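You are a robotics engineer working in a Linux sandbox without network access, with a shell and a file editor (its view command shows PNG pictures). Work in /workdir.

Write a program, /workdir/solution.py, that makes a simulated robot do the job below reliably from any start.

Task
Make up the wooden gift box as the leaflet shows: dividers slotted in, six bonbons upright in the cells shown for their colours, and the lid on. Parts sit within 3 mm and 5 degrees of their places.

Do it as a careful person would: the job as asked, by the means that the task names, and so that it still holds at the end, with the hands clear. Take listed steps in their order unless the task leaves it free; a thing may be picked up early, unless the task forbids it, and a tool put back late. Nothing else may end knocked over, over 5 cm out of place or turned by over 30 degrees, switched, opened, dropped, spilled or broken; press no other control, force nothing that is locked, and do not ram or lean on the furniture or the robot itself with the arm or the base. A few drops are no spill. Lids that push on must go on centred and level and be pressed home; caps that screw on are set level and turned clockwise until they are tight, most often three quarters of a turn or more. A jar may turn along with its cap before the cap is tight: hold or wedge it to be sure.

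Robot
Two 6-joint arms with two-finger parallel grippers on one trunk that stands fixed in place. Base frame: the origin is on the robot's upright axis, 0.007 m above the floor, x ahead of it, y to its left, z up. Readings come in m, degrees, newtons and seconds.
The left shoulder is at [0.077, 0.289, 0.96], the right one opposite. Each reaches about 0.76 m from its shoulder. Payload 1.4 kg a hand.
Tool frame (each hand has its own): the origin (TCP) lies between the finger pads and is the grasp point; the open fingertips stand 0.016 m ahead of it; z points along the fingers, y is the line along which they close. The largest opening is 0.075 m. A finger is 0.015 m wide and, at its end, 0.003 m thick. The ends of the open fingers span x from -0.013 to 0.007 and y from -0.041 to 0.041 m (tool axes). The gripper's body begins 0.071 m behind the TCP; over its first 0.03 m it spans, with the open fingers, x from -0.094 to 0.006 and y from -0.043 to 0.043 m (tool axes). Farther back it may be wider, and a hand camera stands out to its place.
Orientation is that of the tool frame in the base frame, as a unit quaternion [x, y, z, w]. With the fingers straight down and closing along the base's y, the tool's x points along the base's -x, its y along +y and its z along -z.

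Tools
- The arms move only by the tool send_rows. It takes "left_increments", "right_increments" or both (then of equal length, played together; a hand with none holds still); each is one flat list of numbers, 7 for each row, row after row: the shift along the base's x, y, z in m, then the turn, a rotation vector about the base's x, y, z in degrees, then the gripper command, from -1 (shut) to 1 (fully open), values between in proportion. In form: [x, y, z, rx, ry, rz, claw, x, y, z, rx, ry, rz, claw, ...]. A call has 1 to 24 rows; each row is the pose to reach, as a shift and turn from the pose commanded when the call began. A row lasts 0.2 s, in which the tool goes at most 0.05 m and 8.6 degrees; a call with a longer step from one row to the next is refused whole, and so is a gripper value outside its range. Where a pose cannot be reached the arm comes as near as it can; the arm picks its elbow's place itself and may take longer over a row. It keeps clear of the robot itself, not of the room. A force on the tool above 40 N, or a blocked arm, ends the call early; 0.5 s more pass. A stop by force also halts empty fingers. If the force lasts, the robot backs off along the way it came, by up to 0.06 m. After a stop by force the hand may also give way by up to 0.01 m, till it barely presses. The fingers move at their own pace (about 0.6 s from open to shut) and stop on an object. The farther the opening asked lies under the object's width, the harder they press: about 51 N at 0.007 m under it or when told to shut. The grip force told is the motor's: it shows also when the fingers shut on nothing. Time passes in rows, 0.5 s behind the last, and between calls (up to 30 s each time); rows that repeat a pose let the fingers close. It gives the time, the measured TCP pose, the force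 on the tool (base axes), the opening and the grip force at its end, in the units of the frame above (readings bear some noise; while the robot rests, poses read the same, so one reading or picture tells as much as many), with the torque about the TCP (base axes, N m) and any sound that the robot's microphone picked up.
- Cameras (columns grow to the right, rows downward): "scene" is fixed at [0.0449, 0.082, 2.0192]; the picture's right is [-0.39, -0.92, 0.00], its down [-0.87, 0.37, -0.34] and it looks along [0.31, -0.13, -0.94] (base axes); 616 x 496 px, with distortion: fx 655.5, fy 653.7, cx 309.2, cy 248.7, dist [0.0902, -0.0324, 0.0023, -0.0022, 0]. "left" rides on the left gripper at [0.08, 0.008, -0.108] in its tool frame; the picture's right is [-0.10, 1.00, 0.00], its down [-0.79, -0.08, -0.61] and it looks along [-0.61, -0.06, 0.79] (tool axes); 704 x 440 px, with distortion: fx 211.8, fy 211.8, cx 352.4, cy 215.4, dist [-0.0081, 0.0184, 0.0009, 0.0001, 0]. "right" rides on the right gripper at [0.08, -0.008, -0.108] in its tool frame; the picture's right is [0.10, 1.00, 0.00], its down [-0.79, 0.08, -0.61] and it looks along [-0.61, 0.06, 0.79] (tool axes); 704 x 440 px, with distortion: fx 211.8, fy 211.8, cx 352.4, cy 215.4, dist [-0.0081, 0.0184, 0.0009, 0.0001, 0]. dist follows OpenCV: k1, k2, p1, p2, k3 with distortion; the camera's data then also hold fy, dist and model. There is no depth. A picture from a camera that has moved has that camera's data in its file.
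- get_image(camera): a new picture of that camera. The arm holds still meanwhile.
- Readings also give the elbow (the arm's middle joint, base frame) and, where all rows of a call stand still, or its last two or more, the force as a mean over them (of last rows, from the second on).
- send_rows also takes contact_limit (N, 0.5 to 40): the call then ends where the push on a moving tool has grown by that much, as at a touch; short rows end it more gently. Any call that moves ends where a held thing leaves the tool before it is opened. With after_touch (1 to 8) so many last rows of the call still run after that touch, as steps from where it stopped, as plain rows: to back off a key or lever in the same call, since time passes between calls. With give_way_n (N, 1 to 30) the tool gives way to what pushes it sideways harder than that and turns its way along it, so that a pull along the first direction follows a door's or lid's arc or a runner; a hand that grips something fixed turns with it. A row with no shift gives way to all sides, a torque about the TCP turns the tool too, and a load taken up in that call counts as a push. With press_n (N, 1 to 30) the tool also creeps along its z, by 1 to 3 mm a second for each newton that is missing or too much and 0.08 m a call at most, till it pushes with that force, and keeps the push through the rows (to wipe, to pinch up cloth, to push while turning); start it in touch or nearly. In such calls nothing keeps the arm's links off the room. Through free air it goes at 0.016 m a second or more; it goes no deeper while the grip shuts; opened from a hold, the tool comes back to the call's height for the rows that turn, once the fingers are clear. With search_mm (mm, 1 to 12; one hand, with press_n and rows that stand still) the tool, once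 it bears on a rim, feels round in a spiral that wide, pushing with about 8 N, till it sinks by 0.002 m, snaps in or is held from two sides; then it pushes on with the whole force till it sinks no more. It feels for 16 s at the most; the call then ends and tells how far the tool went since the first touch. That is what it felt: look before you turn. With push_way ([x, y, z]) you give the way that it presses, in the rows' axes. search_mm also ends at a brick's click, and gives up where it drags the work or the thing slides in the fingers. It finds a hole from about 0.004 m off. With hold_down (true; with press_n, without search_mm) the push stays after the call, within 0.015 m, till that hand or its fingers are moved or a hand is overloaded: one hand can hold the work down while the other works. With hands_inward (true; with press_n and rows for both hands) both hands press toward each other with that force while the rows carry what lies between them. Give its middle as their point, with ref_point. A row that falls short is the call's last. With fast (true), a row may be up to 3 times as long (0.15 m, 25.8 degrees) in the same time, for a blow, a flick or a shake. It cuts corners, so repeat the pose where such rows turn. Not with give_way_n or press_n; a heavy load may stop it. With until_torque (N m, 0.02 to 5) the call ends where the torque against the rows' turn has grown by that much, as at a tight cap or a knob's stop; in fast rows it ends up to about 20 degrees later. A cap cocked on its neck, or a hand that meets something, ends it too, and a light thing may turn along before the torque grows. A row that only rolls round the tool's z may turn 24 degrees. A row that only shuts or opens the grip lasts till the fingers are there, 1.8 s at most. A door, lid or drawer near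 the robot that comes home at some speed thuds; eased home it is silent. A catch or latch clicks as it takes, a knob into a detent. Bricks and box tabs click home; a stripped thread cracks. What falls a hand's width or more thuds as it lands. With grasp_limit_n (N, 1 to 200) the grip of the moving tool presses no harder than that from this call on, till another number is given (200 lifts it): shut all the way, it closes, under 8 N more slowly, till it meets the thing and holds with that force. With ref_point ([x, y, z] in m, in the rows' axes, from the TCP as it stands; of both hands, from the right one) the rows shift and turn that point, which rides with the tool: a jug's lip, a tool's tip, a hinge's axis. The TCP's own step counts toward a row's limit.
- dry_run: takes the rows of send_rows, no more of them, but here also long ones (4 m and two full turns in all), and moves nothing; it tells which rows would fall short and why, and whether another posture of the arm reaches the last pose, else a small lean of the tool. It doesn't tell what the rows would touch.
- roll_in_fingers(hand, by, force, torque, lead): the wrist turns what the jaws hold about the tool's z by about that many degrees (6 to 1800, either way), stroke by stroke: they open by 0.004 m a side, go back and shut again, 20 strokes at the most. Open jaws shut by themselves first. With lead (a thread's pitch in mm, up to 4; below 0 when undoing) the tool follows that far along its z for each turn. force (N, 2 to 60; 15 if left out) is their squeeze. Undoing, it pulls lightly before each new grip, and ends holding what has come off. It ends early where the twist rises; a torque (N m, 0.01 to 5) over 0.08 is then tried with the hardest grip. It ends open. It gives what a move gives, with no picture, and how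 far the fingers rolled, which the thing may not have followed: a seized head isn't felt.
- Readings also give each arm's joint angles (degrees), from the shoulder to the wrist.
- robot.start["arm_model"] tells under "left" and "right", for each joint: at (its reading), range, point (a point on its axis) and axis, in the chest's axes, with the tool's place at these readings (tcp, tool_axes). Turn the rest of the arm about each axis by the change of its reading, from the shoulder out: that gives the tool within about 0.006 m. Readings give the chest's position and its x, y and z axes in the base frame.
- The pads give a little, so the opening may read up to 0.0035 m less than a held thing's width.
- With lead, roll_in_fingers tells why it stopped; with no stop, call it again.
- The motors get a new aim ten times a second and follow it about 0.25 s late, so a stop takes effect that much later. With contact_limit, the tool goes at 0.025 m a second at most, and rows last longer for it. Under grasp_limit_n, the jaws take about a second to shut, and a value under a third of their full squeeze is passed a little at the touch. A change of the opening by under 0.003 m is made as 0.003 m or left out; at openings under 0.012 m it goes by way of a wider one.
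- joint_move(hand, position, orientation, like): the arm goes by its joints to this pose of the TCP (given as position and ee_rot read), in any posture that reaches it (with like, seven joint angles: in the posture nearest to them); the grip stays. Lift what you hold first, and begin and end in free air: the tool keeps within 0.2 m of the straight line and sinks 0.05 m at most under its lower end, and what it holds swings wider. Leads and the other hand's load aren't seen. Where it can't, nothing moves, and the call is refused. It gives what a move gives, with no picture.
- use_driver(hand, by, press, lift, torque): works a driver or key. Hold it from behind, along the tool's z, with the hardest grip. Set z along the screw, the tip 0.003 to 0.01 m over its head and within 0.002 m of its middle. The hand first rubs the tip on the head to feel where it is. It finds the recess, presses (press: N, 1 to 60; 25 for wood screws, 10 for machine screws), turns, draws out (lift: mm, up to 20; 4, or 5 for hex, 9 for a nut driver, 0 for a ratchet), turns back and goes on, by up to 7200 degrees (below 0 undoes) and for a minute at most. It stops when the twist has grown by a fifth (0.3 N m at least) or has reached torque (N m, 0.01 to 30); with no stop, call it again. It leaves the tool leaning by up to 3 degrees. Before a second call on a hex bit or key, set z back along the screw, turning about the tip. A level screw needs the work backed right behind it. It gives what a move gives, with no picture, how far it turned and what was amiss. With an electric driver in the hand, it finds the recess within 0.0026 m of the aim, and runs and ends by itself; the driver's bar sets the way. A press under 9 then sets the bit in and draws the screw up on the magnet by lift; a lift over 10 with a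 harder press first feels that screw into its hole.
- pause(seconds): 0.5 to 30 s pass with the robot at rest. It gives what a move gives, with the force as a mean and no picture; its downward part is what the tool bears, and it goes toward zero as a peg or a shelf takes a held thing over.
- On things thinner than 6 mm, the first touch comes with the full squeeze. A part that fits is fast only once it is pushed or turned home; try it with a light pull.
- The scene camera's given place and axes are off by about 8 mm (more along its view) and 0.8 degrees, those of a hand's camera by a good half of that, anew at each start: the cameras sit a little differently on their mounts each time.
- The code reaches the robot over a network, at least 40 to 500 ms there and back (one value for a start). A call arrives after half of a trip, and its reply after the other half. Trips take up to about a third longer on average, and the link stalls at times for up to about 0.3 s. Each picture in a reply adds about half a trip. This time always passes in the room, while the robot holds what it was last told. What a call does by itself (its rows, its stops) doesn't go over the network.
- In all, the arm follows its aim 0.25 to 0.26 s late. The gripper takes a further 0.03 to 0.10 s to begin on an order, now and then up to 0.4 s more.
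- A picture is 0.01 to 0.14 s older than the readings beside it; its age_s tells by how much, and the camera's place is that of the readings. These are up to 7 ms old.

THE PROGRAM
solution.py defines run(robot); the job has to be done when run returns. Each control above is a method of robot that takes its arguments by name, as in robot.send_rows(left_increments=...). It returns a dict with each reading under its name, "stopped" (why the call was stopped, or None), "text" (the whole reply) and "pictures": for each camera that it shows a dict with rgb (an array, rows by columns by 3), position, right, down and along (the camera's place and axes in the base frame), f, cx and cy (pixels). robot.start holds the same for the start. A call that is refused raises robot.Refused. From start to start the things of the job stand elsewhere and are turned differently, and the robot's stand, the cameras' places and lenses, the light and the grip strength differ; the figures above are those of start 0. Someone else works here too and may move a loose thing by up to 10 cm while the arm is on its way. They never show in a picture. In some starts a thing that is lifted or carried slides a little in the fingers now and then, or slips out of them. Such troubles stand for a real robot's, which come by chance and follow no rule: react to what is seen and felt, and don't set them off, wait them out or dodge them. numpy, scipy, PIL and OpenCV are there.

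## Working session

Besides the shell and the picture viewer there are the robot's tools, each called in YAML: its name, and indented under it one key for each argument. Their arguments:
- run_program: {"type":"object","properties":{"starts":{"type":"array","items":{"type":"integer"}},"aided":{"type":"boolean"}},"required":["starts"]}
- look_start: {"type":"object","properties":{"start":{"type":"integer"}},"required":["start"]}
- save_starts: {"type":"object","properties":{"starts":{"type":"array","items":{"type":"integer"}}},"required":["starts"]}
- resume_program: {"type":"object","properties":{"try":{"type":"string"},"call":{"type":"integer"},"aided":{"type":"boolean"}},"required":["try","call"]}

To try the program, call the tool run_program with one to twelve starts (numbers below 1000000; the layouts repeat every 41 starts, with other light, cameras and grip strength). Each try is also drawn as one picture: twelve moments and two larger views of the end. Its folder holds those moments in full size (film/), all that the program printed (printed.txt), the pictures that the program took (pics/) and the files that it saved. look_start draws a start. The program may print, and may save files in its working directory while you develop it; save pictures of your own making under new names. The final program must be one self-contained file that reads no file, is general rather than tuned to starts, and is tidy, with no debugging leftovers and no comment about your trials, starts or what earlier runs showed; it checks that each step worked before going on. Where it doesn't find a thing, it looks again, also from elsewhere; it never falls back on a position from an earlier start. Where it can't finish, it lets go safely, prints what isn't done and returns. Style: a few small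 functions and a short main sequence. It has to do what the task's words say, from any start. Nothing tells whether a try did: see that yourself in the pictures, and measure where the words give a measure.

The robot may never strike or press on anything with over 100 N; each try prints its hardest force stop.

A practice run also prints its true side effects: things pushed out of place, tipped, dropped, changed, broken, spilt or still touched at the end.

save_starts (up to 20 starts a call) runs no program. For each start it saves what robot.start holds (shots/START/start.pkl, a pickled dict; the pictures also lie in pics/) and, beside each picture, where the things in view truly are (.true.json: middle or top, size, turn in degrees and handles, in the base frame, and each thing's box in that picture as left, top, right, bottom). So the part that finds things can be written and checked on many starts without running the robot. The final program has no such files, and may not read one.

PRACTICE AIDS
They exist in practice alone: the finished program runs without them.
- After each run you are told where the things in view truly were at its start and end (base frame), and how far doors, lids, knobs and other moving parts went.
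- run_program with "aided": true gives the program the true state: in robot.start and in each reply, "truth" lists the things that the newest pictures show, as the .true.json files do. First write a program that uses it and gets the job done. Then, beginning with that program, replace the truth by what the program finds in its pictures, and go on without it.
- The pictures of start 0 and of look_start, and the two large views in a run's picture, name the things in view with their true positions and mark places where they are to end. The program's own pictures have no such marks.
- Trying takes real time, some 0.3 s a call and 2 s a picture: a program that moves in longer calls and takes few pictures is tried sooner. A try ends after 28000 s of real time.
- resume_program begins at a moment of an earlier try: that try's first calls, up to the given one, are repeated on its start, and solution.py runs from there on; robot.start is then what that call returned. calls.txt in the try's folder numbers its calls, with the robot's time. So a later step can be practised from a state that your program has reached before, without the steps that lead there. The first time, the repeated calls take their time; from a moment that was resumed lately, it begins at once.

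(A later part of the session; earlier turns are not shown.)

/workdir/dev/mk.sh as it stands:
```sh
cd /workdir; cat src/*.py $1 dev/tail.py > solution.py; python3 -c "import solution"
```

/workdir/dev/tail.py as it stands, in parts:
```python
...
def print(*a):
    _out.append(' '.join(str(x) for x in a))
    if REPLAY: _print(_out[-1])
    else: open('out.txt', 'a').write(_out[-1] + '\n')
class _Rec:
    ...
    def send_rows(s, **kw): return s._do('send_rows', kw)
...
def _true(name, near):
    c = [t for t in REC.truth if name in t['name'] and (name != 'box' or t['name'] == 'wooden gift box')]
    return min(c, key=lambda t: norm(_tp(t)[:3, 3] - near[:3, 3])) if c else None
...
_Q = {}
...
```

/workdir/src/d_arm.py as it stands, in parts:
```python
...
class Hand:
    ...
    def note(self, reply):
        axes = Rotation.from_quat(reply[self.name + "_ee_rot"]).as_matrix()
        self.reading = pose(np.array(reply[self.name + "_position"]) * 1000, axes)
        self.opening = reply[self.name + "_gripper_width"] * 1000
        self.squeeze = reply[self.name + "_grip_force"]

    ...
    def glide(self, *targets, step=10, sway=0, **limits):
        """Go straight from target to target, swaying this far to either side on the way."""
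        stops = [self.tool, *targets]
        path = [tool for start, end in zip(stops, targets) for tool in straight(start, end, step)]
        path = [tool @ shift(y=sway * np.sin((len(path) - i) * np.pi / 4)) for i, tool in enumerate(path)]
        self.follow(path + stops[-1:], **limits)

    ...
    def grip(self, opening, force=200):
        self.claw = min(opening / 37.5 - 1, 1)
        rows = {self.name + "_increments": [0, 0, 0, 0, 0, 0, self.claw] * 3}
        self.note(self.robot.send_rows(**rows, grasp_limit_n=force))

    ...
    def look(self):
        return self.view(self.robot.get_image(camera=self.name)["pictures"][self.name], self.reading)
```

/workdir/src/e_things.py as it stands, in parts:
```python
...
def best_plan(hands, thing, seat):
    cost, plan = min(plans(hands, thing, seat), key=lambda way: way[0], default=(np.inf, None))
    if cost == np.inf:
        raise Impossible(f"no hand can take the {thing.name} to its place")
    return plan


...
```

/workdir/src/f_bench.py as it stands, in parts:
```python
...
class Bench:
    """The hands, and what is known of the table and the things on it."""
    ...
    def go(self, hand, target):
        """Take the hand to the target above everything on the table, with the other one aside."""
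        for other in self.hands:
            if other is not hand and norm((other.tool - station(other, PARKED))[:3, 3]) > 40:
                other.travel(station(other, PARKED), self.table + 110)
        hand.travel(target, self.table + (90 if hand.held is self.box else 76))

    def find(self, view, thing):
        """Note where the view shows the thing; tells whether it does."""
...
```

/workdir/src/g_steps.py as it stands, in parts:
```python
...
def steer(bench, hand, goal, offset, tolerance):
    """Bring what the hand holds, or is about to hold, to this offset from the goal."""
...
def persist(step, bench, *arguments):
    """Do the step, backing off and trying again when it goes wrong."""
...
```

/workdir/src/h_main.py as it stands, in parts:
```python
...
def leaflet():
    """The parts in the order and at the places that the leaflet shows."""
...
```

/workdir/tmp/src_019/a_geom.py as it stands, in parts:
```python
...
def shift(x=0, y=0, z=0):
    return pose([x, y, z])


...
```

```bash
cd /workdir && cat src/b_shapes.py src/c_vision.py
```

```text
# ------------------------------------------------------------------------------------ shapes

# Brightness, red over green and green over blue (logarithms, less those of the green table
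# top), each with its tolerance.
COLOURS = {
    "table": ((0.0, 0.0, 0.0), (0.8, 0.16, 0.15)),
    "wood": ((0.55, 0.40, 0.24), (1.0, 0.16, 0.34)),
    "slat": ((0.0, 0.68, 0.58), (0.9, 0.20, 0.60)),
    "ribbon": ((-0.1, 1.45, 0.25), (0.8, 0.50, 0.50)),
    "brown": ((-0.93, 0.78, 0.22), (0.9, 0.40, 0.52)),
    "green": ((0.0, 0.02, 0.90), (0.9, 0.17, 0.52)),
    "orange": ((0.25, 0.73, 1.10), (0.85, 0.20, 0.55)),
    "pink": ((0.15, 0.78, -0.27), (0.9, 0.35, 0.22)),
    "purple": ((-0.6, 0.88, -1.13), (1.0, 0.58, 0.68)),
    "white": ((0.5, 0.28, -0.06), (0.75, 0.12, 0.12)),
}
RIM, FLOOR = 40.0, 5.0              # heights in the box
CELL_X, CELL_Y = 44.4, 22.45        # middle of a corner cell
LONG, SHORT, SLAT = 67.5, 42.9, 18.0    # half lengths and height of the dividers
PLUG, LID_TOP = 6.5, 12.5           # heights on the lid
TIP = 16.0                          # from the tool's origin to the fingertips
RACK_TOP, DISH = 17.8, 3.0           # heights of the rack and of the dish's floor
RACK_SLOTS = [shift(x, 0, 12) @ turn(z=90) for x in (-40, 0, 40)]


def ring(x, y, z):
    corners = [(-x, -y, z), (x, -y, z), (x, y, z), (-x, y, z)]
    return [(corners[i - 1], corners[i]) for i in range(4)]


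def cuboid(x, y, low, high):
    posts = [((a, b, low), (a, b, high)) for a in (-x, x) for b in (-y, y)]
    return ring(x, y, low) + ring(x, y, high) + posts


def along(edges, step=2.5, least=4):
    """Points spread over the edges, and the direction of the edge at each."""
    points, ways = [], []
    for start, end in np.array(edges, float):
        count = max(least, int(norm(end - start) / step))
        points.append(np.linspace(start, end, count + 2)[1:-1])
        ways.append(np.tile((end - start) / norm(end - start), (count, 1)))
    return np.vstack(points), np.vstack(ways)


def dots(edges):
    return along(edges, step=16, least=3)[0]


class Solid:
    """A thing made of blocks: its edges, and the spots that show (+) or lack (-) a colour.

    Its frame lies in the middle of its underside, x along its length and z up.
    """

    def __init__(self, blocks, edges, spots, headings=np.arange(0, 180, 12)):
        self.blocks, self.edges = np.array(blocks, float), np.array(edges, float)
        self.spots, self.headings = spots, headings
        self.points, self.ways = along(edges)

    def hides(self, points, eye):
        """Which of the points lie behind this thing, as seen from the eye."""
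        rays = (eye - points)[:, None] + 1e-9
        low = (self.blocks.min(1) + 0.1 - points[:, None]) / rays
        high = (self.blocks.max(1) - 0.1 - points[:, None]) / rays
        enters, leaves = np.minimum(low, high).max(2), np.maximum(low, high).min(2)
        return (np.maximum(enters, 0) < leaves).any(1)

    def outline(self, eye):
        shown = ~self.hides(self.points, eye)
        return self.points[shown], self.ways[shown]

    def hulls(self, eye):
        return [grid(*block.T) for block in self.blocks]


def circle(radius, height, count):
    angles = np.linspace(0, 2 * np.pi, count, endpoint=False)
    return np.c_[radius * np.cos(angles), radius * np.sin(angles), [height] * count]


class Dome:
    """A bonbon: a flattened ball in a brown paper cup, which only a brown one is not told from."""

    headings = np.zeros(1)

    def __init__(self, colour):
        girth = 13.95 if colour == "purple" else 14.1       # a dark one looks a little slimmer
        profile = [(girth * np.cos(a), 14.8 + 10.3 * np.sin(a)) for a in np.linspace(0, 1.5, 12)]
        profile += [(girth + 0.25, 8.1)] + [(13.0, 0.3)] * (colour == "brown")
        self.points = np.vstack([circle(radius, height, 48) for radius, height in profile])
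        self.spots = [(colour, np.vstack([circle(11, 14, 12), circle(4, 14, 4)]), 1),
                      (colour, circle(22, 14, 12), -1)]

    def outline(self, eye):
        rays = (self.points - eye) @ np.linalg.svd([eye])[2].T
        hull = cv2.convexHull(np.float32(rays[:, 1:] / rays[:, :1]), returnPoints=False).ravel()
        corners, following = self.points[hull], self.points[np.roll(hull, 1)]
        matt = (corners[:, 2] < 20) | (unit(eye)[2] > 0.75)     # seen from low down, its top gleams
        return (corners + following)[matt] / 2, unit(following - corners)[matt]

    def hulls(self, eye):
        return [np.vstack([self.points, circle(13.6, 0, 24)])]


def box_shape():
    walls = [[(-72, s * 43.4, 0), (72, s * 50.4, RIM)] for s in (-1, 1)]
    walls += [[(s * 64.8, -50.4, 0), (s * 72, 50.4, RIM)] for s in (-1, 1)]
    grooves = [((s * 64.8, y, RIM), (s * 72, y, RIM)) for s in (-1, 1) for y in (-3.7, 3.7)]
    spots = [("wood", dots(ring(68.4, 46.9, RIM)), 1),
             ("wood", dots(ring(78, 56, RIM) + ring(78, 56, 0)), -1),
             ("ribbon", grid([-8, 8], [-35, -20, 20, 35], [RIM]), -0.5)]
    return Solid(walls + [[(-72, -50.4, 0), (72, 50.4, FLOOR)]],
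                 cuboid(72, 50.4, 0.5, RIM) + ring(64.8, 43.4, RIM) + grooves, spots)


def lid_shape():
    blocks = [[(-72, -50.4, PLUG), (72, 50.4, LID_TOP)], [(-23.6, -6.6, LID_TOP), (23.6, 6.6, 28)]]
    ribbon = [((x, -50.4, LID_TOP), (x, 50.4, LID_TOP)) for x in (-17.9, 17.9)]
    spots = [("wood", grid([-66, -48, -30, 30, 48, 66], [-45, -22, 22, 45], [LID_TOP]), 1),
             ("ribbon", grid([-9, 9], [-45, -30, 30, 45], [LID_TOP]), 1),
             ("wood", dots(ring(80, 58, LID_TOP)), -1)]
    return Solid(blocks, cuboid(72, 50.4, PLUG, LID_TOP) + cuboid(23.6, 6.6, LID_TOP, 28) + ribbon,
                 spots)


def divider_shape(half):
    spots = [("slat", dots([((-half, 0, z), (half, 0, z)) for z in (12, 17)]), 1),
             ("slat", dots(ring(half + 10, 12, 12)), -1)]
    return Solid([[(-half, -1.5, 0), (half, 1.5, SLAT)]], cuboid(half, 1.5, 0, SLAT), spots)


def rack_shape(dividers):
    """The rack with these (shape, pose) dividers. Once it is touched they may lean in their slots."""
    blocks, edges = [[(-55, -25, 0), (55, 25, RACK_TOP)]], cuboid(55, 25, 0.3, RACK_TOP)
    edges += [moved(slot, [(-25, side, 5.8), (25, side, 5.8)])
              for slot in RACK_SLOTS[:3 - len(dividers)] for side in (-1.9, 1.9)]
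    spots = [("table", dots(ring(66, 36, 9)), 0.4), ("table", dots(ring(50, 20, RACK_TOP)), -0.7)]
    for shape, slot in dividers:
        blocks.append(moved(slot, shape.blocks[0]))
        edges += [moved(slot, edge) for edge in shape.edges[:4 if len(dividers) < 3 else None]]
    if dividers:
        spots[:0] = [("slat", np.vstack([moved(slot, shape.spots[i][1]) for shape, slot in dividers]), weight)
                     for i, weight in enumerate((1, -0.5))]
    return Solid(blocks, edges, spots, headings=np.arange(0, 360, 10))


def finger_corners(opening, side):
    """The corners of a finger's outline in the tool frame: down its back, up its outer side."""
    corners = np.array([(-33.7, 0.9, -16.1), (-6.7, 0, TIP), (6, 0, TIP), (6, 2.7, TIP),
                        (6.2, 7.4, -11.3), (6.1, 15.7, -31.1)])
    return (corners + [0, opening / 2, 0]) * [1, side, 1]


def gripper_hulls(opening):
    """What the gripper hides from its camera, as convex pieces in the tool frame."""
    hulls = [grid([-94, 6], [-52, 52], [-71, -88]), grid([-60, 6], [-60, 60], [-59, -71])]
    for side in (-1, 1):
        corners = finger_corners(max(opening, 0), side)
        root = np.array([(-68, 0, -60), (6, 0, -60), (6, 26, -48), (6, 27, -66)]) + [0, opening / 2, 0]
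        hulls += [corners[:5], np.vstack([corners[[0, 2, 4, 5]], root * [1, side, 1]])]
    return hulls


BOX, LID = box_shape(), lid_shape()


# ------------------------------------------------------------------------------------ seeing

PATCH = 5


def camera_pose(picture):
    axes = np.c_[picture["right"], picture["down"], picture["along"]]
    return pose(np.array(picture["position"]) * 1000, Rotation.from_matrix(axes).as_matrix())


def blurred(image, sigma):
    return cv2.GaussianBlur(image, (0, 0), sigma)


def sample(image, pixels, method=cv2.INTER_LINEAR):
    """The image's values at these places; zero outside it."""
    flat = pixels.reshape(-1, pixels.shape[-2], 2).astype(np.float32)
    parts = [cv2.remap(image, flat[i:i + 30000], None, method) for i in range(0, len(flat), 30000)]
    return np.concatenate(parts).reshape(pixels.shape[:-1] + image.shape[2:])


def tones_of(rgb):
    red, green, blue = cv2.split(np.log(blurred(np.float32(rgb), 1) + 12))
    return np.dstack([(red + green) / 2, red - green, green - blue])


def table_tone(pictures):
    """How this camera shows the green table top; other colours are measured against it."""
    some = np.vstack([tones_of(picture["rgb"])[::3, ::3].reshape(-1, 3) for picture in pictures])
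    some = some[(some[:, 0] > 3.7) & (some[:, 2] > -0.1) & (some[:, 2] < 0.5)]
    return np.median(some[some[:, 1] < np.percentile(some[:, 1], 4) + 0.14], 0)


class View:
    """A picture, the pose of its camera, and which of its pixels nothing known covers."""

    def __init__(self, picture, camera, cast=0):
        self.picture, self.camera, self.cast = picture, camera, cast
        self.rgb = picture["rgb"].astype(np.float32)
        red, green, blue = cv2.split(self.rgb + 12)
        self.layers = np.dstack([self.rgb, 50 * np.log(2 * red / (green + blue))])
        self.clear = np.zeros(self.rgb.shape[:2], np.float32)
        self.clear[4:-4, 4:-4] = 1
        self.colour_maps = {}

    def pixels(self, frames, points):
        seen = moved(inv(self.camera) @ frames, points)
        depth = np.maximum(seen[..., 2], 1)
        x, y = np.clip(seen[..., 0] / depth, -4, 4), np.clip(seen[..., 1] / depth, -4, 4)
        lens, r = self.picture, x * x + y * y
        k1, k2, p1, p2, k3 = lens.get("dist", np.zeros(5))
        within = np.minimum(r, 4)
        gain = 1 + within * (k1 + within * (k2 + within * k3))
        u = x * gain + 2 * p1 * x * y + p2 * (r + 2 * x * x)
        v = y * gain + 2 * p2 * x * y + p1 * (r + 2 * y * y)
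        return np.stack([u * lens["f"] + lens["cx"], v * lens.get("fy", lens["f"]) + lens["cy"]], -1)

    def eye(self, frame):
        return (inv(frame) @ self.camera)[:3, 3]

    def without(self, frame, hulls):
        """This view, less what these convex pieces of a thing at that pose hide."""
        view = copy(self)
        view.clear, view.colour_maps = self.clear.copy(), {}
        for points in hulls:
            polygon = cv2.convexHull(self.pixels(frame, points).round().astype(np.int32))
            cv2.fillConvexPoly(view.clear, polygon, 0)
            cv2.polylines(view.clear, [polygon], True, 0, 4)
        return view

    def shows(self, pixels):
        return sample(self.clear, pixels) > 0.9

    @cached_property
    def tones(self):
        return np.minimum(tones_of(self.rgb) - self.cast, np.float32([9, 1.5, 1.2]))

    def colour(self, name):
        """From 1 where a pixel has this colour to -1 where it has not; 0 where it is covered."""
        if name not in self.colour_maps:
            middle, spread = np.float32(COLOURS[name])
            distance = (((self.tones - middle) / spread) ** 2).sum(2)
            self.colour_maps[name] = (2 / (1 + distance ** 3) - 1) * self.clear
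        return self.colour_maps[name]

    @cached_property
    def edge_field(self):
        """Strength and direction of the picture's edges, as products of the gradient."""
        smooth = blurred(self.layers, 0.8)
        dx, dy = cv2.Sobel(smooth, -1, 1, 0) / 8, cv2.Sobel(smooth, -1, 0, 1) / 8
        field = np.dstack([(dx * dx).sum(2), 2 * (dx * dy).sum(2), (dy * dy).sum(2)])
        return field / (field[..., :1] + field[..., 2:] + 100)

    def project(self, shape, frame):
        """The shape's visible outline: points, their pixels, and the normals in the picture."""
        points, ways = shape.outline(self.eye(frame))
        pixels = self.pixels(frame, points)
        run = self.pixels(frame, points + ways) - pixels
        normals = run[:, ::-1] * [1, -1] / (norm(run, axis=1, keepdims=True) + 1e-9)
        shown = self.shows(pixels)
        if shown.sum() < max(12, len(shown) / 6):
            raise Trouble("too little of it is in view")
        return points[shown], pixels[shown], normals[shown]

    def edges_near(self, pixels, normals, reach):
        """How far along each normal the likeliest edge lies, and how strong it is."""
        steps = np.arange(-reach - 1.5, reach + 1.6, 0.5)
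        lines = pixels[:, None] + steps[:, None] * normals[:, None]
        beside = (normals[:, ::-1] * [1, -1])[:, None]
        profile = sum(sample(self.layers, lines + k * beside, cv2.INTER_CUBIC) for k in (-1, 0, 1)) / 3
        slope = norm(profile[:, 2:] - profile[:, :-2], axis=2)
        before, here, after, steps = slope[:, :-2], slope[:, 1:-1], slope[:, 2:], steps[2:-2]
        peaks = here * ((here >= before) & (here > after) & self.shows(lines[:, 2:-2]))
        best = np.arange(len(peaks)), (peaks * np.exp(-(steps / reach) ** 2)).argmax(1)
        bend = np.minimum(before[best] - 2 * here[best] + after[best], -1e-3)
        return steps[best[1]] + np.clip((before[best] - after[best]) / bend, -1, 1) / 4, peaks[best]


def colour_score(view, shape, frames):
    """How well the colours suit the shape at each of these poses, from -1 to 1."""
    total = sum(weight * sample(view.colour(colour), view.pixels(frames, points)).mean(-1)
                for colour, points, weight in shape.spots)
    return total / sum(abs(weight) for _, _, weight in shape.spots)


def colour_share(view, shape, frame):
    """The share of the shape's visible surface that has its main colour."""
    colour, points, _ = shape.spots[0]
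    pixels = view.pixels(frame, points)
    return (sample(view.colour(colour), pixels) > 0).sum() / max(view.shows(pixels).sum(), 1)


def fit(view, shape, guess, freedom, reaches=(5, 3, 2, 1.5), pivot=np.eye(4)):
    """Pull the shape's outline onto the picture's edges: its pose and the share that matches.

    The freedom tells how far it may lie from the guess, along and about the pivot's axes.
    """
    def frames(offsets):
        return guess @ pivot @ displaced(offsets) @ inv(pivot)

    offsets, stiffness = np.zeros(6), 1 / np.square(freedom, dtype=float)
    for reach in reaches:
        points, pixels, normals = view.project(shape, frames(offsets))
        gaps, strength = view.edges_near(pixels, normals, reach)
        nudged = view.pixels(frames(offsets + 0.01 * np.eye(6)), points)
        slopes = ((nudged - pixels) * normals).sum(2).T / 0.01
        trust, step = np.clip((strength - 4) / 25, 0, 1), np.zeros(6)
        for scale in (reach / 2, reach / 3, reach / 4, reach / 5):
            weights = trust / (1 + ((gaps - slopes @ step) / scale) ** 2) * 4
            step = np.linalg.solve(slopes.T * weights @ slopes + np.diag(stiffness),
                                   slopes.T * weights @ gaps - stiffness * offsets)
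        offsets += step
    return frames(offsets), np.mean((abs(gaps - slopes @ step) < 0.7) & (strength > 6))


def home_in(view, shape, guess):
    """The pose near the guess that colours and edges support best, found on ever finer grids."""
    turning = len(shape.headings) > 1
    for step, count in ((6, 4), (2, 2)):
        points, _, normals = view.project(shape, guess)
        points, (nx, ny) = points[::2], normals[::2].T
        eye = view.eye(guess)
        pixel = norm(eye) / view.picture["f"]
        across = np.arange(-count, count + 1) * step * min(pixel, 1.0)
        turns = np.arange(-2, 3) * step / 2 if turning else [0]
        offsets = grid(across, across, np.array([-1, 0, 1]) * step * 0.008, [0], [0], turns)
        offsets[:, :3] = offsets[:, :3] * [1, 1, 0] + offsets[:, 2:3] * eye
        frames = guess @ displaced(offsets)
        field = blurred(view.edge_field * view.clear[..., None], step / 2 / max(pixel, 1))
        field = sample(field, view.pixels(frames, points))
        edges = (field * np.c_[nx * nx, nx * ny, ny * ny]).sum(2).mean(1)
        guess = frames[(2 * edges + colour_score(view, shape, frames)).argmax()]
    return guess


def patches(height):
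    """The middles of the squares in which the table is mapped."""
    return grid(np.arange(150, 800, PATCH), np.arange(-450, 550, PATCH), [height]).reshape(650 // PATCH, -1, 3)


def sweep(view, shape, height, area):
    """The likeliest poses of the shape anywhere in this area of the table."""
    colour, points, _ = shape.spots[0]
    pixels = view.pixels(shift(z=points[:, 2].mean()), patches(height))
    hits = np.uint8(sample(cv2.dilate(view.colour(colour), np.ones((3, 3))), pixels) > 0)
    size = 2 * int(norm(points[:, :2], axis=1).min() / PATCH) + 1
    places = patches(height)[cv2.dilate(hits, np.ones((size, size))) & area > 0]
    if not len(places):
        return []
    frames = np.concatenate([pose(places) @ turn(z=angle) for angle in shape.headings])
    scores = np.concatenate([colour_score(view, shape, frames[i:i + 4000])
                             for i in range(0, len(frames), 4000)])
    found = []
    while len(found) < 3 and scores.max() > 0.25:
        found.append(frames[scores.argmax()])
        apart = norm(frames[:, :2, 3] - found[-1][:2, 3], axis=1)
        scores[(apart < 20) & (frames[:, :3, 0] @ found[-1][:3, 0] > 0.8)] = -1
    return found


def best_match(view, shape, guesses, freedom):
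    """The best pose that any of the guesses leads to and its quality; no pose if none is sound."""
    def starts(guess):
        yield guess
        guess = home_in(view, shape, guess)
        yield guess
        if isinstance(shape, Solid) and best_quality > 0:
            ways = np.array([(1, 0, 0), (0, 1, 0), unit(view.eye(guess))])
            yield from guess @ pose(np.vstack([7 * ways, -7 * ways]))

    best, best_quality = None, 0
    for guess in guesses:
        with suppress(Trouble):
            for start in starts(guess):
                frame, quality = fit(view, shape, start, freedom)
                sound = abs(frame[2, 3] - guess[2, 3]) < 3 * freedom[2] + 0.02 * norm(view.eye(guess))
                sound &= lean(inv(guess) @ frame) < 4 + 2 * freedom[3]
                sound &= colour_share(view, shape, frame) > 0.4 or quality > 0.8 and isinstance(shape, Solid)
                if sound and quality > max(best_quality + 0.02, 0.55):
                    best, best_quality = frame, quality
                if best_quality > 0.92:
                    return best, best_quality
    return best, best_quality


def find_mount(pictures, listed, opening):
    """Where the camera truly sits on its hand, from the dark fingers in its pictures."""
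    view = View({**pictures[0], "rgb": np.max([p["rgb"] for p in pictures], 0)}, listed)
    chains = [finger_corners(opening, side)[::side] for side in (-1, 1)]
    fingers = Solid([[(0, 0, 90), (1, 1, 91)]], [e for c in chains for e in zip(c, c[1:])], [])
    fingers.points, fingers.ways = along(fingers.edges, least=10)
    points, _, normals = view.project(fingers, np.eye(4))
    frames = pose(grid(*[np.arange(-13.5, 14, 1.5)] * 3))
    pixels, light = view.pixels(frames, points), np.log(blurred(view.rgb[..., 1], 1) + 10)
    contrast = sample(light, pixels + 2 * normals) - sample(light, pixels - 2 * normals)
    guess = frames[np.minimum(contrast, 0.6).mean(1).argmax()]
    tool, quality = fit(view, fingers, guess, (5, 5, 5, 0.3, 0.3, 0.3), (3, 2, 1.5))
    if quality < 0.7:
        raise Trouble("a hand's camera does not show its fingers clearly")
    return inv(tool) @ listed
```

```bash
cd /workdir && cat > dev/x1.py <<'EOF'


def run(robot):
    bench = Bench(robot, leaflet())
    persist(survey, bench)
    def ramp(hand, ws, limit):
        rows = []
        for w in ws: rows += [0, 0, 0, 0, 0, 0, w / 37.5 - 1]
        hand.claw = ws[-1] / 37.5 - 1
        hand.note(robot.send_rows(**{hand.name + "_increments": rows}, grasp_limit_n=limit))
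    S = [('purple', [(32, 1), (0, 1)]), ('green', [(33.5, 1), (0, 1)]), ('pink', [(31, 1), (0, 1)]),
         ('orange', [(32, 1), (26.5, 1)]), ('brown', [([41, 38, 35, 32, 29, 26, 26, 26], 1)]), ('white', [(32, 1), (0, 1), (0, 2.5)])]
    for name, steps in S:
      try:
        part = [p for p in bench.parts if name in p.name][0]
        plan = best_plan(bench.hands, part, part.pose)
        hand = plan.hand; hand.hold, hand.grasp = plan.hold, inv(plan.hold.tool); _Q['facing'] = plan.facing
        hand.grip(44)
        bench.go(hand, part.pose @ shift(z=24) @ plan.facing @ plan.hold.tool)
        bench.find(hand.look(), part)
        steer(bench, hand, part, plan.facing, (2, 2, 2, 3, 3, 3))
        o = []
        for i in range(8):
            hand.grip(44, 3); s = ''
            for claw, limit in steps:
                if isinstance(claw, list): ramp(hand, claw, limit)
                else: hand.grip(claw, limit)
                s += '%.1f/%.1f>' % (hand.opening, hand.squeeze) if hand.opening < 29.5 else '%.1f>' % hand.opening
            o.append(s[:-1])
        low = hand.tool
        try: hand.glide(shift(z=12) @ low, shift(z=2) @ low, shift(z=12) @ low, step=14)
        except Trouble: o.append('LEFT')
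        hand.look(); t = _true(name, part.pose)
        print('EXP', name, *o, '-> %.1f/%.1f' % (hand.opening, hand.squeeze), t['centre'][2], t['tilt'])
        hand.glide(low, step=4)
      except Trouble as e: print('EXP', name, e)
      hand.grip(44, 3)
      hand.glide(shift(z=45) @ hand.tool)
EOF
sh dev/mk.sh dev/x1.py
```

```text
(no output)
```

run_program:
  starts: [62,57,44]
  aided: true

```text
start 62: the program ran to its end; ended at 504 s after 235 calls; force stops 0; side effects: bonbon dark broken; picture: runs/024_start62/film.png
truly, at the start (base frame, m): wooden gift box middle [0.373, 0.094, 0.769], turned 37.0 degrees; long divider middle [0.317, 0.327, 0.77], turned 3.0 degrees; short divider middle [0.319, 0.287, 0.77], turned 3.0 degrees; short divider middle [0.322, 0.247, 0.77], turned 3.0 degrees; brown bonbon middle [0.235, -0.054, 0.766], turned 90.0 degrees; purple bonbon middle [0.293, -0.055, 0.766], turned 90.0 degrees; green bonbon middle [0.292, -0.113, 0.766], turned 90.0 degrees; orange bonbon middle [0.351, -0.055, 0.766], turned 90.0 degrees; pink bonbon middle [0.35, -0.113, 0.766], turned 90.0 degrees; white bonbon middle [0.408, -0.113, 0.766], turned 90.0 degrees; gift box lid middle [0.5, 0.276, 0.764], turned -90.0 degrees; yellow bonbon middle [0.234, -0.112, 0.766], turned 90.0 degrees; slat rack middle [0.319, 0.287, 0.758], turned -87.0 degrees; bonbon dish middle [0.322, -0.084, 0.753], turned -90.0 degrees; blue bonbon middle [0.409, -0.055, 0.766], turned 90.0 degrees; gift box leaflet middle [0.696, 0.055, 0.882], turned -83.0 degrees
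truly, at the end (base frame, m): wooden gift box middle [0.373, 0.094, 0.769], turned 37.0 degrees; long divider middle [0.317, 0.327, 0.77], turned 3.0 degrees; short divider middle [0.319, 0.287, 0.77], turned 3.0 degrees; short divider middle [0.322, 0.247, 0.77], turned 3.0 degrees; brown bonbon middle [0.234, -0.055, 0.766], turned 89.0 degrees; purple bonbon middle [0.292, -0.053, 0.766], turned 90.0 degrees; green bonbon middle [0.293, -0.113, 0.766], turned 90.0 degrees; orange bonbon middle [0.351, -0.055, 0.766], turned 90.0 degrees; pink bonbon middle [0.35, -0.115, 0.766], turned 90.0 degrees; white bonbon middle [0.409, -0.113, 0.766], turned 90.0 degrees; gift box lid middle [0.5, 0.276, 0.764], turned -90.0 degrees; blue bonbon middle [0.409, -0.055, 0.766], turned 90.0 degrees; bonbon dish middle [0.322, -0.084, 0.753], turned -90.0 degrees; yellow bonbon middle [0.234, -0.112, 0.766], turned 90.0 degrees; slat rack middle [0.319, 0.287, 0.758], turned -87.0 degrees; gift box leaflet middle [0.696, 0.055, 0.882], turned -83.0 degrees
28.1/1.1>26.3/6.4 32.2>26.3/5.8>26.6/5.3 32.6>27.0/3.1>27.0/3.2 -> 27.0/3.0 0.774 0
END calls 235 pics 28 t 504.3 cpu 13

start 57: the program ran to its end; ended at 428 s after 218 calls; force stops 0; side effects: none; picture: runs/024_start57/film.png
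truly, at the start (base frame, m): wooden gift box middle [0.322, 0.149, 0.758], turned -138.0 degrees; long divider middle [0.229, 0.348, 0.759], turned 16.0 degrees; short divider middle [0.239, 0.309, 0.759], turned 16.0 degrees; short divider middle [0.25, 0.271, 0.759], turned 16.0 degrees; brown bonbon middle [0.311, -0.008, 0.754], turned 98.0 degrees; purple bonbon middle [0.368, 0.0, 0.754], turned 98.0 degrees; green bonbon middle [0.376, -0.057, 0.754], turned 98.0 degrees; orange bonbon middle [0.426, 0.008, 0.754], turned 98.0 degrees; pink bonbon middle [0.433, -0.05, 0.754], turned 98.0 degrees; white bonbon middle [0.491, -0.042, 0.754], turned 98.0 degrees; gift box lid middle [0.485, 0.333, 0.752], turned -104.0 degrees; slat rack middle [0.239, 0.309, 0.747], turned -74.0 degrees; blue bonbon middle [0.483, 0.015, 0.754], turned 98.0 degrees; yellow bonbon middle [0.318, -0.065, 0.754], turned 98.0 degrees; bonbon dish middle [0.401, -0.025, 0.742], turned -82.0 degrees; gift box leaflet middle [0.704, 0.177, 0.87], turned -86.0 degrees
truly, at the end (base frame, m): wooden gift box middle [0.322, 0.149, 0.758], turned -138.0 degrees; long divider middle [0.229, 0.348, 0.759], turned 16.0 degrees; short divider middle [0.239, 0.309, 0.759], turned 16.0 degrees; short divider middle [0.25, 0.271, 0.759], turned 16.0 degrees; brown bonbon middle [0.311, -0.008, 0.754], turned 98.0 degrees; purple bonbon middle [0.368, 0.0, 0.754], turned 98.0 degrees; green bonbon middle [0.376, -0.057, 0.754], turned 98.0 degrees; orange bonbon middle [0.425, 0.008, 0.754], turned 98.0 degrees; pink bonbon middle [0.433, -0.05, 0.754], turned 98.0 degrees; white bonbon middle [0.465, -0.028, 0.754], turned 98.0 degrees; gift box lid middle [0.485, 0.333, 0.752], turned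 -104.0 degrees; blue bonbon middle [0.483, 0.015, 0.754], turned 98.0 degrees; bonbon dish middle [0.401, -0.025, 0.742], turned -82.0 degrees; yellow bonbon middle [0.318, -0.065, 0.754], turned 98.0 degrees; slat rack middle [0.239, 0.309, 0.747], turned -74.0 degrees; gift box leaflet middle [0.704, 0.177, 0.87], turned -86.0 degrees
27.0/4.7>27.0/3.8 31.9>28.1/0.9>26.1/6.5 31.0>26.2/6.0>26.2/5.6 -> 26.2/6.1 0.761 0
END calls 218 pics 27 t 427.7 cpu 12

start 44: the program ran to its end; ended at 422 s after 230 calls; force stops 0; side effects: bonbon dark broken; bonbon mango broken; picture: runs/024_start44/film.png
truly, at the start (base frame, m): wooden gift box middle [0.642, 0.003, 0.765], turned -56.0 degrees; long divider middle [0.464, 0.208, 0.766], turned -11.0 degrees; short divider middle [0.456, 0.169, 0.766], turned -11.0 degrees; short divider middle [0.448, 0.13, 0.766], turned -11.0 degrees; brown bonbon middle [0.438, -0.152, 0.762], turned 70.0 degrees; purple bonbon middle [0.493, -0.172, 0.762], turned 70.0 degrees; green bonbon middle [0.473, -0.226, 0.762], turned 70.0 degrees; orange bonbon middle [0.547, -0.191, 0.762], turned 70.0 degrees; pink bonbon middle [0.528, -0.246, 0.762], turned 70.0 degrees; white bonbon middle [0.582, -0.266, 0.762], turned 70.0 degrees; gift box lid middle [0.686, 0.236, 0.759], turned -90.0 degrees; yellow bonbon middle [0.419, -0.207, 0.762], turned 70.0 degrees; slat rack middle [0.456, 0.169, 0.754], turned -101.0 degrees; bonbon dish middle [0.51, -0.209, 0.749], turned -110.0 degrees
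truly, at the end (base frame, m): wooden gift box middle [0.642, 0.003, 0.765], turned -56.0 degrees; long divider middle [0.464, 0.208, 0.766], turned -11.0 degrees; short divider middle [0.456, 0.169, 0.766], turned -11.0 degrees; short divider middle [0.448, 0.13, 0.766], turned -11.0 degrees; brown bonbon middle [0.44, -0.152, 0.762], turned 69.0 degrees; purple bonbon middle [0.491, -0.174, 0.762], turned 71.0 degrees; green bonbon middle [0.474, -0.226, 0.762], turned 71.0 degrees; orange bonbon middle [0.548, -0.192, 0.762], turned 69.0 degrees; pink bonbon middle [0.527, -0.247, 0.762], turned 69.0 degrees; white bonbon middle [0.587, -0.263, 0.762], turned 70.0 degrees; gift box lid middle [0.686, 0.236, 0.759], turned -90.0 degrees; blue bonbon middle [0.602, -0.211, 0.762], turned 70.0 degrees; bonbon dish middle [0.51, -0.209, 0.749], turned -110.0 degrees; yellow bonbon middle [0.419, -0.207, 0.762], turned 70.0 degrees; gift box leaflet middle [0.852, -0.076, 0.878], turned -89.0 degrees; slat rack middle [0.456, 0.169, 0.754], turned -101.0 degrees
25.2/4.4>25.2/4.4 32.1>25.6/2.6>25.6/2.3 31.5>26.0/2.0>26.0/2.3 -> 26.0/1.7 0.769 0
END calls 230 pics 30 t 421.5 cpu 11
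```

```bash
cd /workdir && for d in runs/024*; do echo $d; grep -h EXP $d/out.txt; done
```

```text
runs/024_start44
EXP purple 31.9>28.3/1.3 32.3>28.6/1.1 32.5>28.6/0.9 31.5>27.9/2.1 32.1>28.3/1.3 32.3>28.6/0.6 32.5>28.8/0.5 30.7>27.3/3.5 -> 27.3/3.5 0.77 0
EXP green 32.3>28.8/1.2 31.3>27.9/3.0 31.9>28.3/2.1 32.3>28.6/1.1 31.3>28.6/1.5 33.6>27.5/4.6 32.5>28.8/1.1 33.6>27.5/4.4 -> 27.5/4.3 0.772 0
EXP pink 31.5>27.9/2.2 31.1>27.5/3.1 31.5>28.8/1.0 29.0/0.4>26.5/4.5 29.4/0.1>27.1/2.8 29.2/0.1>27.7/1.3 28.8/0.1>25.2/1.5 29.4/0.1>26.9/2.3 -> 26.9/2.0 0.77 0
EXP orange 31.7>28.1/1.3 31.3>27.7/2.8 31.7>26.9/0.0 30.9>26.9/0.0 31.7>24.8/0.0 31.7>24.8/0.1 31.7>24.8/0.0 31.7>24.8/0.0 -> 24.8/0.0 0.762 0
EXP brown 26.5/8.1 28.6/1.0 26.5/8.1 28.6/1.5 27.9/2.7 26.5/0.1 26.0/0.1 26.0/0.1 -> 26.0/0.1 0.762 0
EXP white 32.1>25.6/6.2>25.8/5.4 30.9>27.3/1.6>25.2/6.4 31.3>24.8/5.7>25.0/5.9 31.9>25.4/2.8>25.6/2.6 31.5>25.2/3.6>25.2/3.8 31.3>25.2/4.4>25.2/4.4 32.1>25.6/2.6>25.6/2.3 31.5>26.0/2.0>26.0/2.3 -> 26.0/1.7 0.769 0
runs/024_start57
EXP purple 31.9>28.3/1.7 32.4>28.6/0.9 31.6>28.8/1.1 31.8>28.2/1.8 32.3>28.6/1.7 30.6>27.4/4.8 32.5>28.6/1.0 31.6>29.0/0.1 -> 29.0/1.0 0.762 0
EXP green 31.9>28.3/2.6 32.4>25.3/17.5 32.1>25.2/5.9 32.3>25.8/3.2 31.9>26.2/2.0 32.4>26.6/1.2 31.6>26.1/2.6 34.0>25.2/6.1 -> 25.3/5.4 0.764 0
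EXP pink 29.4/0.3>27.0/5.4 31.0>28.3/1.0 29.3/0.1>26.6/6.0 28.6/0.1>26.7/4.8 28.8/0.1>26.8/4.5 28.8/0.0>26.7/5.2 30.7>27.9/1.4 29.0/0.2>26.8/4.8 -> 26.8/4.3 0.762 0
EXP orange 31.9>28.3/2.3 32.3>28.6/1.7 30.6>28.2/2.9 31.2>28.5/2.4 32.5>28.8/1.7 31.9>28.3/2.1 32.3>28.6/1.7 30.6>27.4/5.2 -> 27.4/5.3 0.762 0
EXP brown the hand does not come into line with the brown bonbon
EXP white 31.9>28.3/2.8>28.3/2.3 32.4>28.6/1.3>28.6/1.7 31.6>28.2/2.8>28.2/2.9 32.3>26.6/6.5>26.6/5.9 30.6>27.1/3.2>27.1/3.1 32.3>27.0/4.7>27.0/3.8 31.9>28.1/0.9>26.1/6.5 31.0>26.2/6.0>26.2/5.6 -> 26.2/6.1 0.761 0
runs/024_start62
EXP purple 31.8>28.5/2.7 31.4>28.9/1.2 30.7>27.8/4.8 31.8>28.1/3.4 31.4>28.1/3.7 32.2>28.5/2.3 32.6>28.9/1.1 31.8>29.2/1.2 -> 29.2/1.3 0.775 0
EXP green 34.0>27.8/4.2 33.7>27.8/5.0 33.7>27.8/5.0 33.7>27.8/5.2 31.4>28.9/1.8 31.8>28.9/0.5 31.8>26.6/4.4 31.8>28.1/1.3 -> 28.1/1.3 0.774 0
EXP pink 29.2/0.7>27.0/5.8 31.1>27.8/3.4 28.9/0.5>26.3/17.9 30.7>27.4/2.9 31.4>26.6/6.1 28.9/0.0>26.6/5.3 30.7>28.1/0.7 28.9/0.1>26.6/5.2 -> 26.6/4.9 0.775 0
EXP orange 31.8>28.1/2.7 31.4>27.8/3.5 31.8>28.5/2.3 32.6>28.9/1.3 31.8>28.1/2.2 31.1>27.8/3.0 31.8>28.1/2.5 32.2>28.5/1.5 -> 28.5/1.5 0.774 0
EXP brown 25.5/1.3 25.2/0.1 25.2/0.1 25.9/0.1 26.3/0.1 26.3/0.2 26.3/0.2 25.2/0.2 -> 25.2/0.1 0.766 0
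EXP white 31.4>28.9/1.1>27.0/6.1 31.8>28.1/2.0>28.1/1.9 32.2>28.5/0.9>27.4/4.2 31.4>28.5/0.4>26.6/6.2 30.7>27.8/2.3>27.8/1.8 31.1>28.1/1.1>26.3/6.4 32.2>26.3/5.8>26.6/5.3 32.6>27.0/3.1>27.0/3.2 -> 27.0/3.0 0.774 0
```

```bash
cd /workdir && ls runs/021_start*/ | head -30; for d in runs/021* runs/022* runs/023*; do echo $d; grep -h EXP $d/out.txt | cut -c1-170; done; grep -il broken runs/*/*.txt | head
```

```text
runs/021_start44/:
calls.txt
film
film.png
log.pkl
out.txt
pics
printed.txt
solution.py

runs/021_start77/:
calls.txt
film
film.png
log.pkl
out.txt
pics
printed.txt
solution.py
runs/021_start44
EXP brown [ 2.4 -0.1 27.3  4.6 27.3  4.2 27.3  4.1] 0.772 0 [0.03, 0.029, 0.025]
EXP brown [ 1.9 -0.  27.3  5.1 27.3  4.9 27.3  5. ] 0.772 0 [0.03, 0.029, 0.025]
EXP brown [-1.4 -0.5 27.3  4.1 27.3  4.1 27.3  3.9] 0.774 0 [0.03, 0.029, 0.025]
EXP brown [-2.4 -1.  27.3  4.1 27.3  4.1 27.3  3.9] 0.772 0 [0.03, 0.029, 0.025]
EXP brown [-5.3 -0.1 27.3  5.5 27.3  5.8 27.3  4.8] 0.773 0 [0.03, 0.029, 0.025]
EXP purple [ 3.5 -1.  27.1  4.6 27.1  4.5 27.1  4.4] 0.771 0 [0.03, 0.029, 0.025]
EXP purple [ 0.6 -0.3 27.3  4.7 27.3  4.7 27.3  5.5] 0.773 0 [0.03, 0.029, 0.025]
EXP purple [-0.   0.2 27.3  4.6 27.1  4.9 27.1  4.7] 0.771 0 [0.03, 0.029, 0.025]
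EXP purple [-2.4 -2.1 27.3  4.8 27.3  4.4 27.3  4.7] 0.77 0 [0.03, 0.029, 0.025]
EXP purple [-5.4 -0.9 27.3  5.3 27.3  5.  27.3  5.4] 0.772 0 [0.03, 0.029, 0.025]
EXP pink [ 3.2 -0.5 27.3  3.9 27.3  4.  27.3  4. ] 0.771 0 [0.03, 0.029, 0.025]
EXP pink [ 1.3 -0.7 27.3  4.6 27.3  4.5 27.3  4.8] 0.771 0 [0.03, 0.029, 0.025]
EXP pink [-1.4 -0.4 26.9  6.2 26.9  5.4 26.9  6.3] 0.77 0 [0.03, 0.029, 0.025]
EXP pink [-2.2 -1.7 27.1  4.9 27.1  5.1 27.1  5.1] 0.771 0 [0.03, 0.029, 0.025]
EXP pink [-4.3 -0.2 27.1  4.6 27.1  4.7 27.1  4.5] 0.771 0 [0.03, 0.029, 0.025]
runs/021_start77
EXP brown [ 3.2 -1.3 27.1  5.8 27.1  5.9 27.1  6.1] 0.763 0 [0.03, 0.029, 0.025]
EXP brown [ 0.2 -1.4 26.2  0.1 26.2  0.1 26.2  0. ] 0.752 0 [0.03, 0.029, 0.025]
EXP the right hand was stopped: stopped in row 9 (right hand): the force on the tool passed its limit at 41 N (the readings are from after the stop); the commanded pose i
EXP the right hand was stopped: stopped in row 3 (right hand): the force on the tool passed its limit at 41 N (the readings are from after the stop); the commanded pose i
EXP the right hand was stopped: stopped in row 9 (right hand): the force on the tool passed its limit at 41 N (the readings are from after the stop); the commanded pose i
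EXP the purple bonbon is not where it was
EXP the purple bonbon is not where it was
EXP the hand does not come into line with the purple bonbon
EXP purple [-3.  -0.9 26.9  7.1 26.9  7.2 26.9  7.3] 0.76 1 [0.03, 0.029, 0.025]
EXP the right hand was stopped: stopped in row 6 (right hand): the held thing left the tool; the commanded pose is now the measured one
EXP the hand does not come into line with the purple bonbon
EXP pink [ 3.1 -1.2 28.3  2.  28.3  2.2 28.3  2.3] 0.764 0 [0.03, 0.029, 0.025]
EXP pink [ 1.6 -1.1 27.3  5.2 27.3  5.3 27.3  5.4] 0.759 0 [0.03, 0.029, 0.025]
EXP pink [-1.8 -1.6 27.3  4.7 27.3  4.5 27.3  4.9] 0.761 0 [0.03, 0.029, 0.025]
EXP pink [-3.1 -2.9 27.3  6.6 27.3  6.2 27.3  6.5] 0.764 0 [0.03, 0.029, 0.025]
EXP pink [-4.6 -1.6 27.3  6.1 27.3  6.3 27.3  6. ] 0.762 0 [0.03, 0.029, 0.025]
runs/022_start57
EXP 27.8 1 44 26.8/9.4 29.0/0.5 29.1/0.7 26.8/8.7 29.0/0.7 28.3/2.0 -> 28.3/2.5 0.762 0
EXP 27.8 3 44 27.4/5.8 27.4/5.5 27.1/6.9 27.3/5.7 27.4/5.1 27.4/5.3 -> 27.4/4.9 0.761 0
EXP 27.4 1 44 27.4/5.3 27.4/5.6 27.4/5.2 27.4/5.3 28.6/1.3 29.0/0.6 -> 29.0/1.1 0.763 0
EXP 27.4 3 44 27.1/6.5 27.4/5.7 27.0/7.3 27.3/6.2 27.4/4.6 27.4/5.2 -> 27.4/5.4 0.763 0
EXP 27.0 1 44 28.6/1.4 28.8/1.0 29.0/0.4 28.3/1.8 27.4/4.9 27.4/5.0 -> 27.4/5.1 0.763 0
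EXP 27.0 2 44 28.6/1.0 27.1/6.5 27.3/6.2 27.4/5.4 27.4/5.5 27.4/5.2 -> 27.4/5.1 0.765 0
EXP 27 1 32 28.5/0.7 28.1/2.6 28.3/2.1 28.5/0.9 27.3/4.6 28.5/1.2 -> 28.5/1.2 0.764 0
EXP 0 1 32 28.8/1.1 28.2/2.4 26.7/5.9 28.1/1.8 26.8/5.5 28.1/1.3 -> 28.1/1.1 0.762 0
EXP 0 1 44 27.0/4.0 27.0/4.8 28.2/1.3 27.1/4.3 26.8/4.9 26.8/5.1 -> 26.8/5.0 0.762 0
EXP 26.2 1 44 26.8/5.3 26.8/5.2 26.8/4.7 26.8/5.1 26.8/5.2 26.8/4.8 -> 26.8/5.9 0.761 0
runs/022_start62
EXP 27.8 1 44 26.6/8.7 28.9/0.5 28.5/2.6 27.4/4.7 28.9/0.9 28.1/2.3 -> 28.1/2.2 0.774 0
EXP 27.8 3 44 27.4/0.1 28.5/0.0 28.5/0.1 26.3/0.1 26.3/0.0 28.5/0.0 -> 28.5/0.1 0.766 0
EXP 27.4 1 44 26.3/0.1 25.5/0.6 25.5/0.1 25.5/0.1 25.5/0.0 25.5/0.0 -> 25.5/0.0 0.766 0
EXP 27.4 3 44 25.5/0.0 27.8/0.0 27.8/0.0 27.8/0.1 27.8/0.0 27.8/0.1 -> 27.8/0.0 0.766 0
EXP 27.0 1 44 25.5/0.0 25.9/0.0 25.2/0.8 26.3/0.0 26.6/0.1 26.6/0.0 -> 26.6/0.1 0.766 0
EXP 27.0 2 44 25.5/0.0 26.6/0.1 26.6/0.1 25.9/0.0 25.9/0.1 25.9/0.0 -> 25.9/0.1 0.766 0
EXP 27 1 32 25.2/1.3 25.2/0.1 26.3/0.1 25.2/0.0 25.2/0.1 26.3/0.0 -> 26.3/0.0 0.766 0
EXP 0 1 32 28.5/1.5 28.9/1.4 28.9/0.5 28.5/2.3 28.9/1.2 28.1/2.9 -> 28.1/2.7 0.774 0
EXP 0 1 44 28.5/1.5 28.9/1.2 28.1/2.5 26.3/15.5 27.8/1.4 27.0/5.0 -> 27.0/4.2 0.775 0
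EXP 26.2 1 44 26.6/4.5 28.1/1.6 28.1/0.5 26.3/0.6 25.2/0.1 26.3/0.0 -> 26.3/0.0 0.766 0
runs/022_start77
runs/023_start57
EXP 28.6 200 44 28.5/0.0 28.5/0.1 28.5/0.1 28.5/0.1 28.5/0.0 -> 28.5/0.1 0.754 0
EXP 28.2 200 33 28.5/0.2 28.5/0.1 28.5/0.0 28.5/0.0 28.5/0.1 -> 28.5/0.1 0.754 0
EXP 28.2 200 44 28.5/0.0 28.5/0.1 28.5/0.1 28.5/0.0 28.5/0.0 -> 28.5/0.1 0.754 0
EXP 27.8 200 33 27.1/7.3 27.1/7.2 27.3/6.6 27.3/6.4 27.3/6.4 -> 27.3/6.6 0.764 0
EXP 27.8 200 44 27.1/7.2 27.3/6.7 27.1/7.3 27.1/7.7 27.1/7.2 -> 27.1/6.9 0.764 0
EXP 27.4 200 33 27.4/1.1 27.6/1.5 27.8/0.7 27.8/0.1 27.8/0.0 -> 27.8/0.1 0.754 0
runs/023_start62
EXP 28.6 200 44 27.4/5.9 28.9/1.8 28.5/0.0 28.5/0.0 28.5/0.0 -> 28.5/0.1 0.766 0
EXP 28.2 200 33 28.5/0.0 28.5/0.0 28.5/0.1 28.5/0.2 28.5/0.1 -> 28.5/0.0 0.766 0
EXP 28.2 200 44 28.5/0.1 28.5/0.2 28.5/0.1 28.5/0.0 28.5/0.1 -> 28.5/0.2 0.766 0
EXP 27.8 200 33 28.1/3.6 27.0/6.7 27.0/7.3 27.4/6.0 27.0/6.4 -> 27.0/6.5 0.774 0
EXP 27.8 200 44 27.4/6.3 27.4/6.0 27.4/6.4 27.0/7.0 27.4/6.4 -> 27.4/6.4 0.775 0
EXP 27.4 200 33 27.0/8.4 27.8/4.4 27.4/6.9 27.4/7.2 27.8/0.0 -> 27.8/0.0 0.766 1
runs/023_start77
```

```bash
cd /workdir && head -14 runs/022_start77/out.txt | cut -c1-150; echo; grep -B9 "EXP brown" runs/024_start57/out.txt | cut -c1-150; echo; head -8 runs/023_start77/out.txt | cut -c1-150; grep -B6 "EXP white" runs/024_start44/out.txt | cut -c1-120
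```

```text
 SURVEY #22 table 733.5 [array([ 2.4,  0.5, -0.3,  1.2, -2.4, -1.2]), array([ 0.2, -0.6,  0.1, -4.1, -0. ,  2.6])] missing []
  #27 white bonbon [-6.7 -1.3  3.4  0.2  0.1 -0.1] q 0.74 F [ 0 -1  0] z 7.8
  #29 white bonbon [ 3.1  0.4 -2.9  0.1  0.3 -0.6] q 0.74 F [2 1 0] z 9.9
  #31 white bonbon [-4.  -1.6 -1.1 -0.1  0.2 -0.5] q 0.74 F [2 1 0] z 9.1
  #33 white bonbon [ 5.6  0.8  0.2 -0.2 -0.  -0.2] q 0.76 F [-5 -1  1] z 10.4
  #35 white bonbon [-6.9 -2.2  2.8 -0.   0.2  0. ] q 0.77 F [ 2 -1  0] z 7.9
  #37 white bonbon [ 2.1  0.1 -4.4 -0.1  0.6 -0. ] q 0.79 F [ 4  1 -1] z 10.7
  #39 white bonbon [ 4.4  0.6  2.7 -0.1  0.1 -0.1] q 0.80 F [-1  0  1] z 10.3
Traceback (most recent call last):
  File "solution.py", line 1369, in run
    try: _run(REC)
         ~~~~^^^^^
  File "solution.py", line 1327, in run
    steer(bench, hand, part, plan.facing, (2, 2, 2, 3, 3, 3))

  #29 purple bonbon [ 0.7 -1.2  1.6  0.2  0.3 -0.6] q 0.90 F [-1  0  0] z 6.8
EXP purple 31.9>28.3/1.7 32.4>28.6/0.9 31.6>28.8/1.1 31.8>28.2/1.8 32.3>28.6/1.7 30.6>27.4/4.8 32.5>28.6/1.0 31.6>29.0/0.1 -> 29.0/1.0 0.762 0
  #65 green bonbon [-1.1  1.   1.6  0.1  0.2  0.1] q 1.00 F [0 0 1] z 3.8
EXP green 31.9>28.3/2.6 32.4>25.3/17.5 32.1>25.2/5.9 32.3>25.8/3.2 31.9>26.2/2.0 32.4>26.6/1.2 31.6>26.1/2.6 34.0>25.2/6.1 -> 25.3/5.4 0.764 0
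  #99 pink bonbon [ 0.1 -0.2  0.4  0.1  0.  -0.4] q 0.95 F [-1  0  1] z 2.8
EXP pink 29.4/0.3>27.0/5.4 31.0>28.3/1.0 29.3/0.1>26.6/6.0 28.6/0.1>26.7/4.8 28.8/0.1>26.8/4.5 28.8/0.0>26.7/5.2 30.7>27.9/1.4 29.0/0.2>26.8/4.8 -> 26
  #136 orange bonbon [ 0.7 -0.5  1.4  0.1  0.2 -0.5] q 1.00 F [-1  0  0] z 4.6
EXP orange 31.9>28.3/2.3 32.3>28.6/1.7 30.6>28.2/2.9 31.2>28.5/2.4 32.5>28.8/1.7 31.9>28.3/2.1 32.3>28.6/1.7 30.6>27.4/5.2 -> 27.4/5.3 0.762 0
  #170 brown bonbon [-3.7  0.3  6.1 -0.  -0.   0. ] q 0.94 F [0 0 1] z 4.2
EXP brown the hand does not come into line with the brown bonbon

 SURVEY #22 table 732.2 [array([ 2.7,  0.5,  0.1,  0.8, -2.4, -1.3]), array([ 0.4,  0.2, -0.8, -3.9, -0.1,  2.4])] missing []
  #27 purple bonbon [-9.2 -1.2  8.5  0.1 -0.1 -0.6] q 0.90 F [-3 -1  1] z 1.1
Traceback (most recent call last):
  File "solution.py", line 1369, in run
    try: _run(REC)
         ~~~~^^^^^
  File "solution.py", line 1327, in run
    steer(bench, hand, part, plan.facing, (2, 2, 2, 3, 3, 3))
EXP brown 26.5/8.1 28.6/1.0 26.5/8.1 28.6/1.5 27.9/2.7 26.5/0.1 26.0/0.1 26.0/0.1 -> 26.0/0.1 0.762 0
  #193 white bonbon [-0.3  0.4  1.2  0.  -0.3 -0.3] q 1.00 F [0 1 1] z 4.6
EXP white 32.1>25.6/6.2>25.8/5.4 30.9>27.3/1.6>25.2/6.4 31.3>24.8/5.7>25.0/5.9 31.9>25.4/2.8>25.6/2.6 31.5>25.2/3.6>25.2
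```

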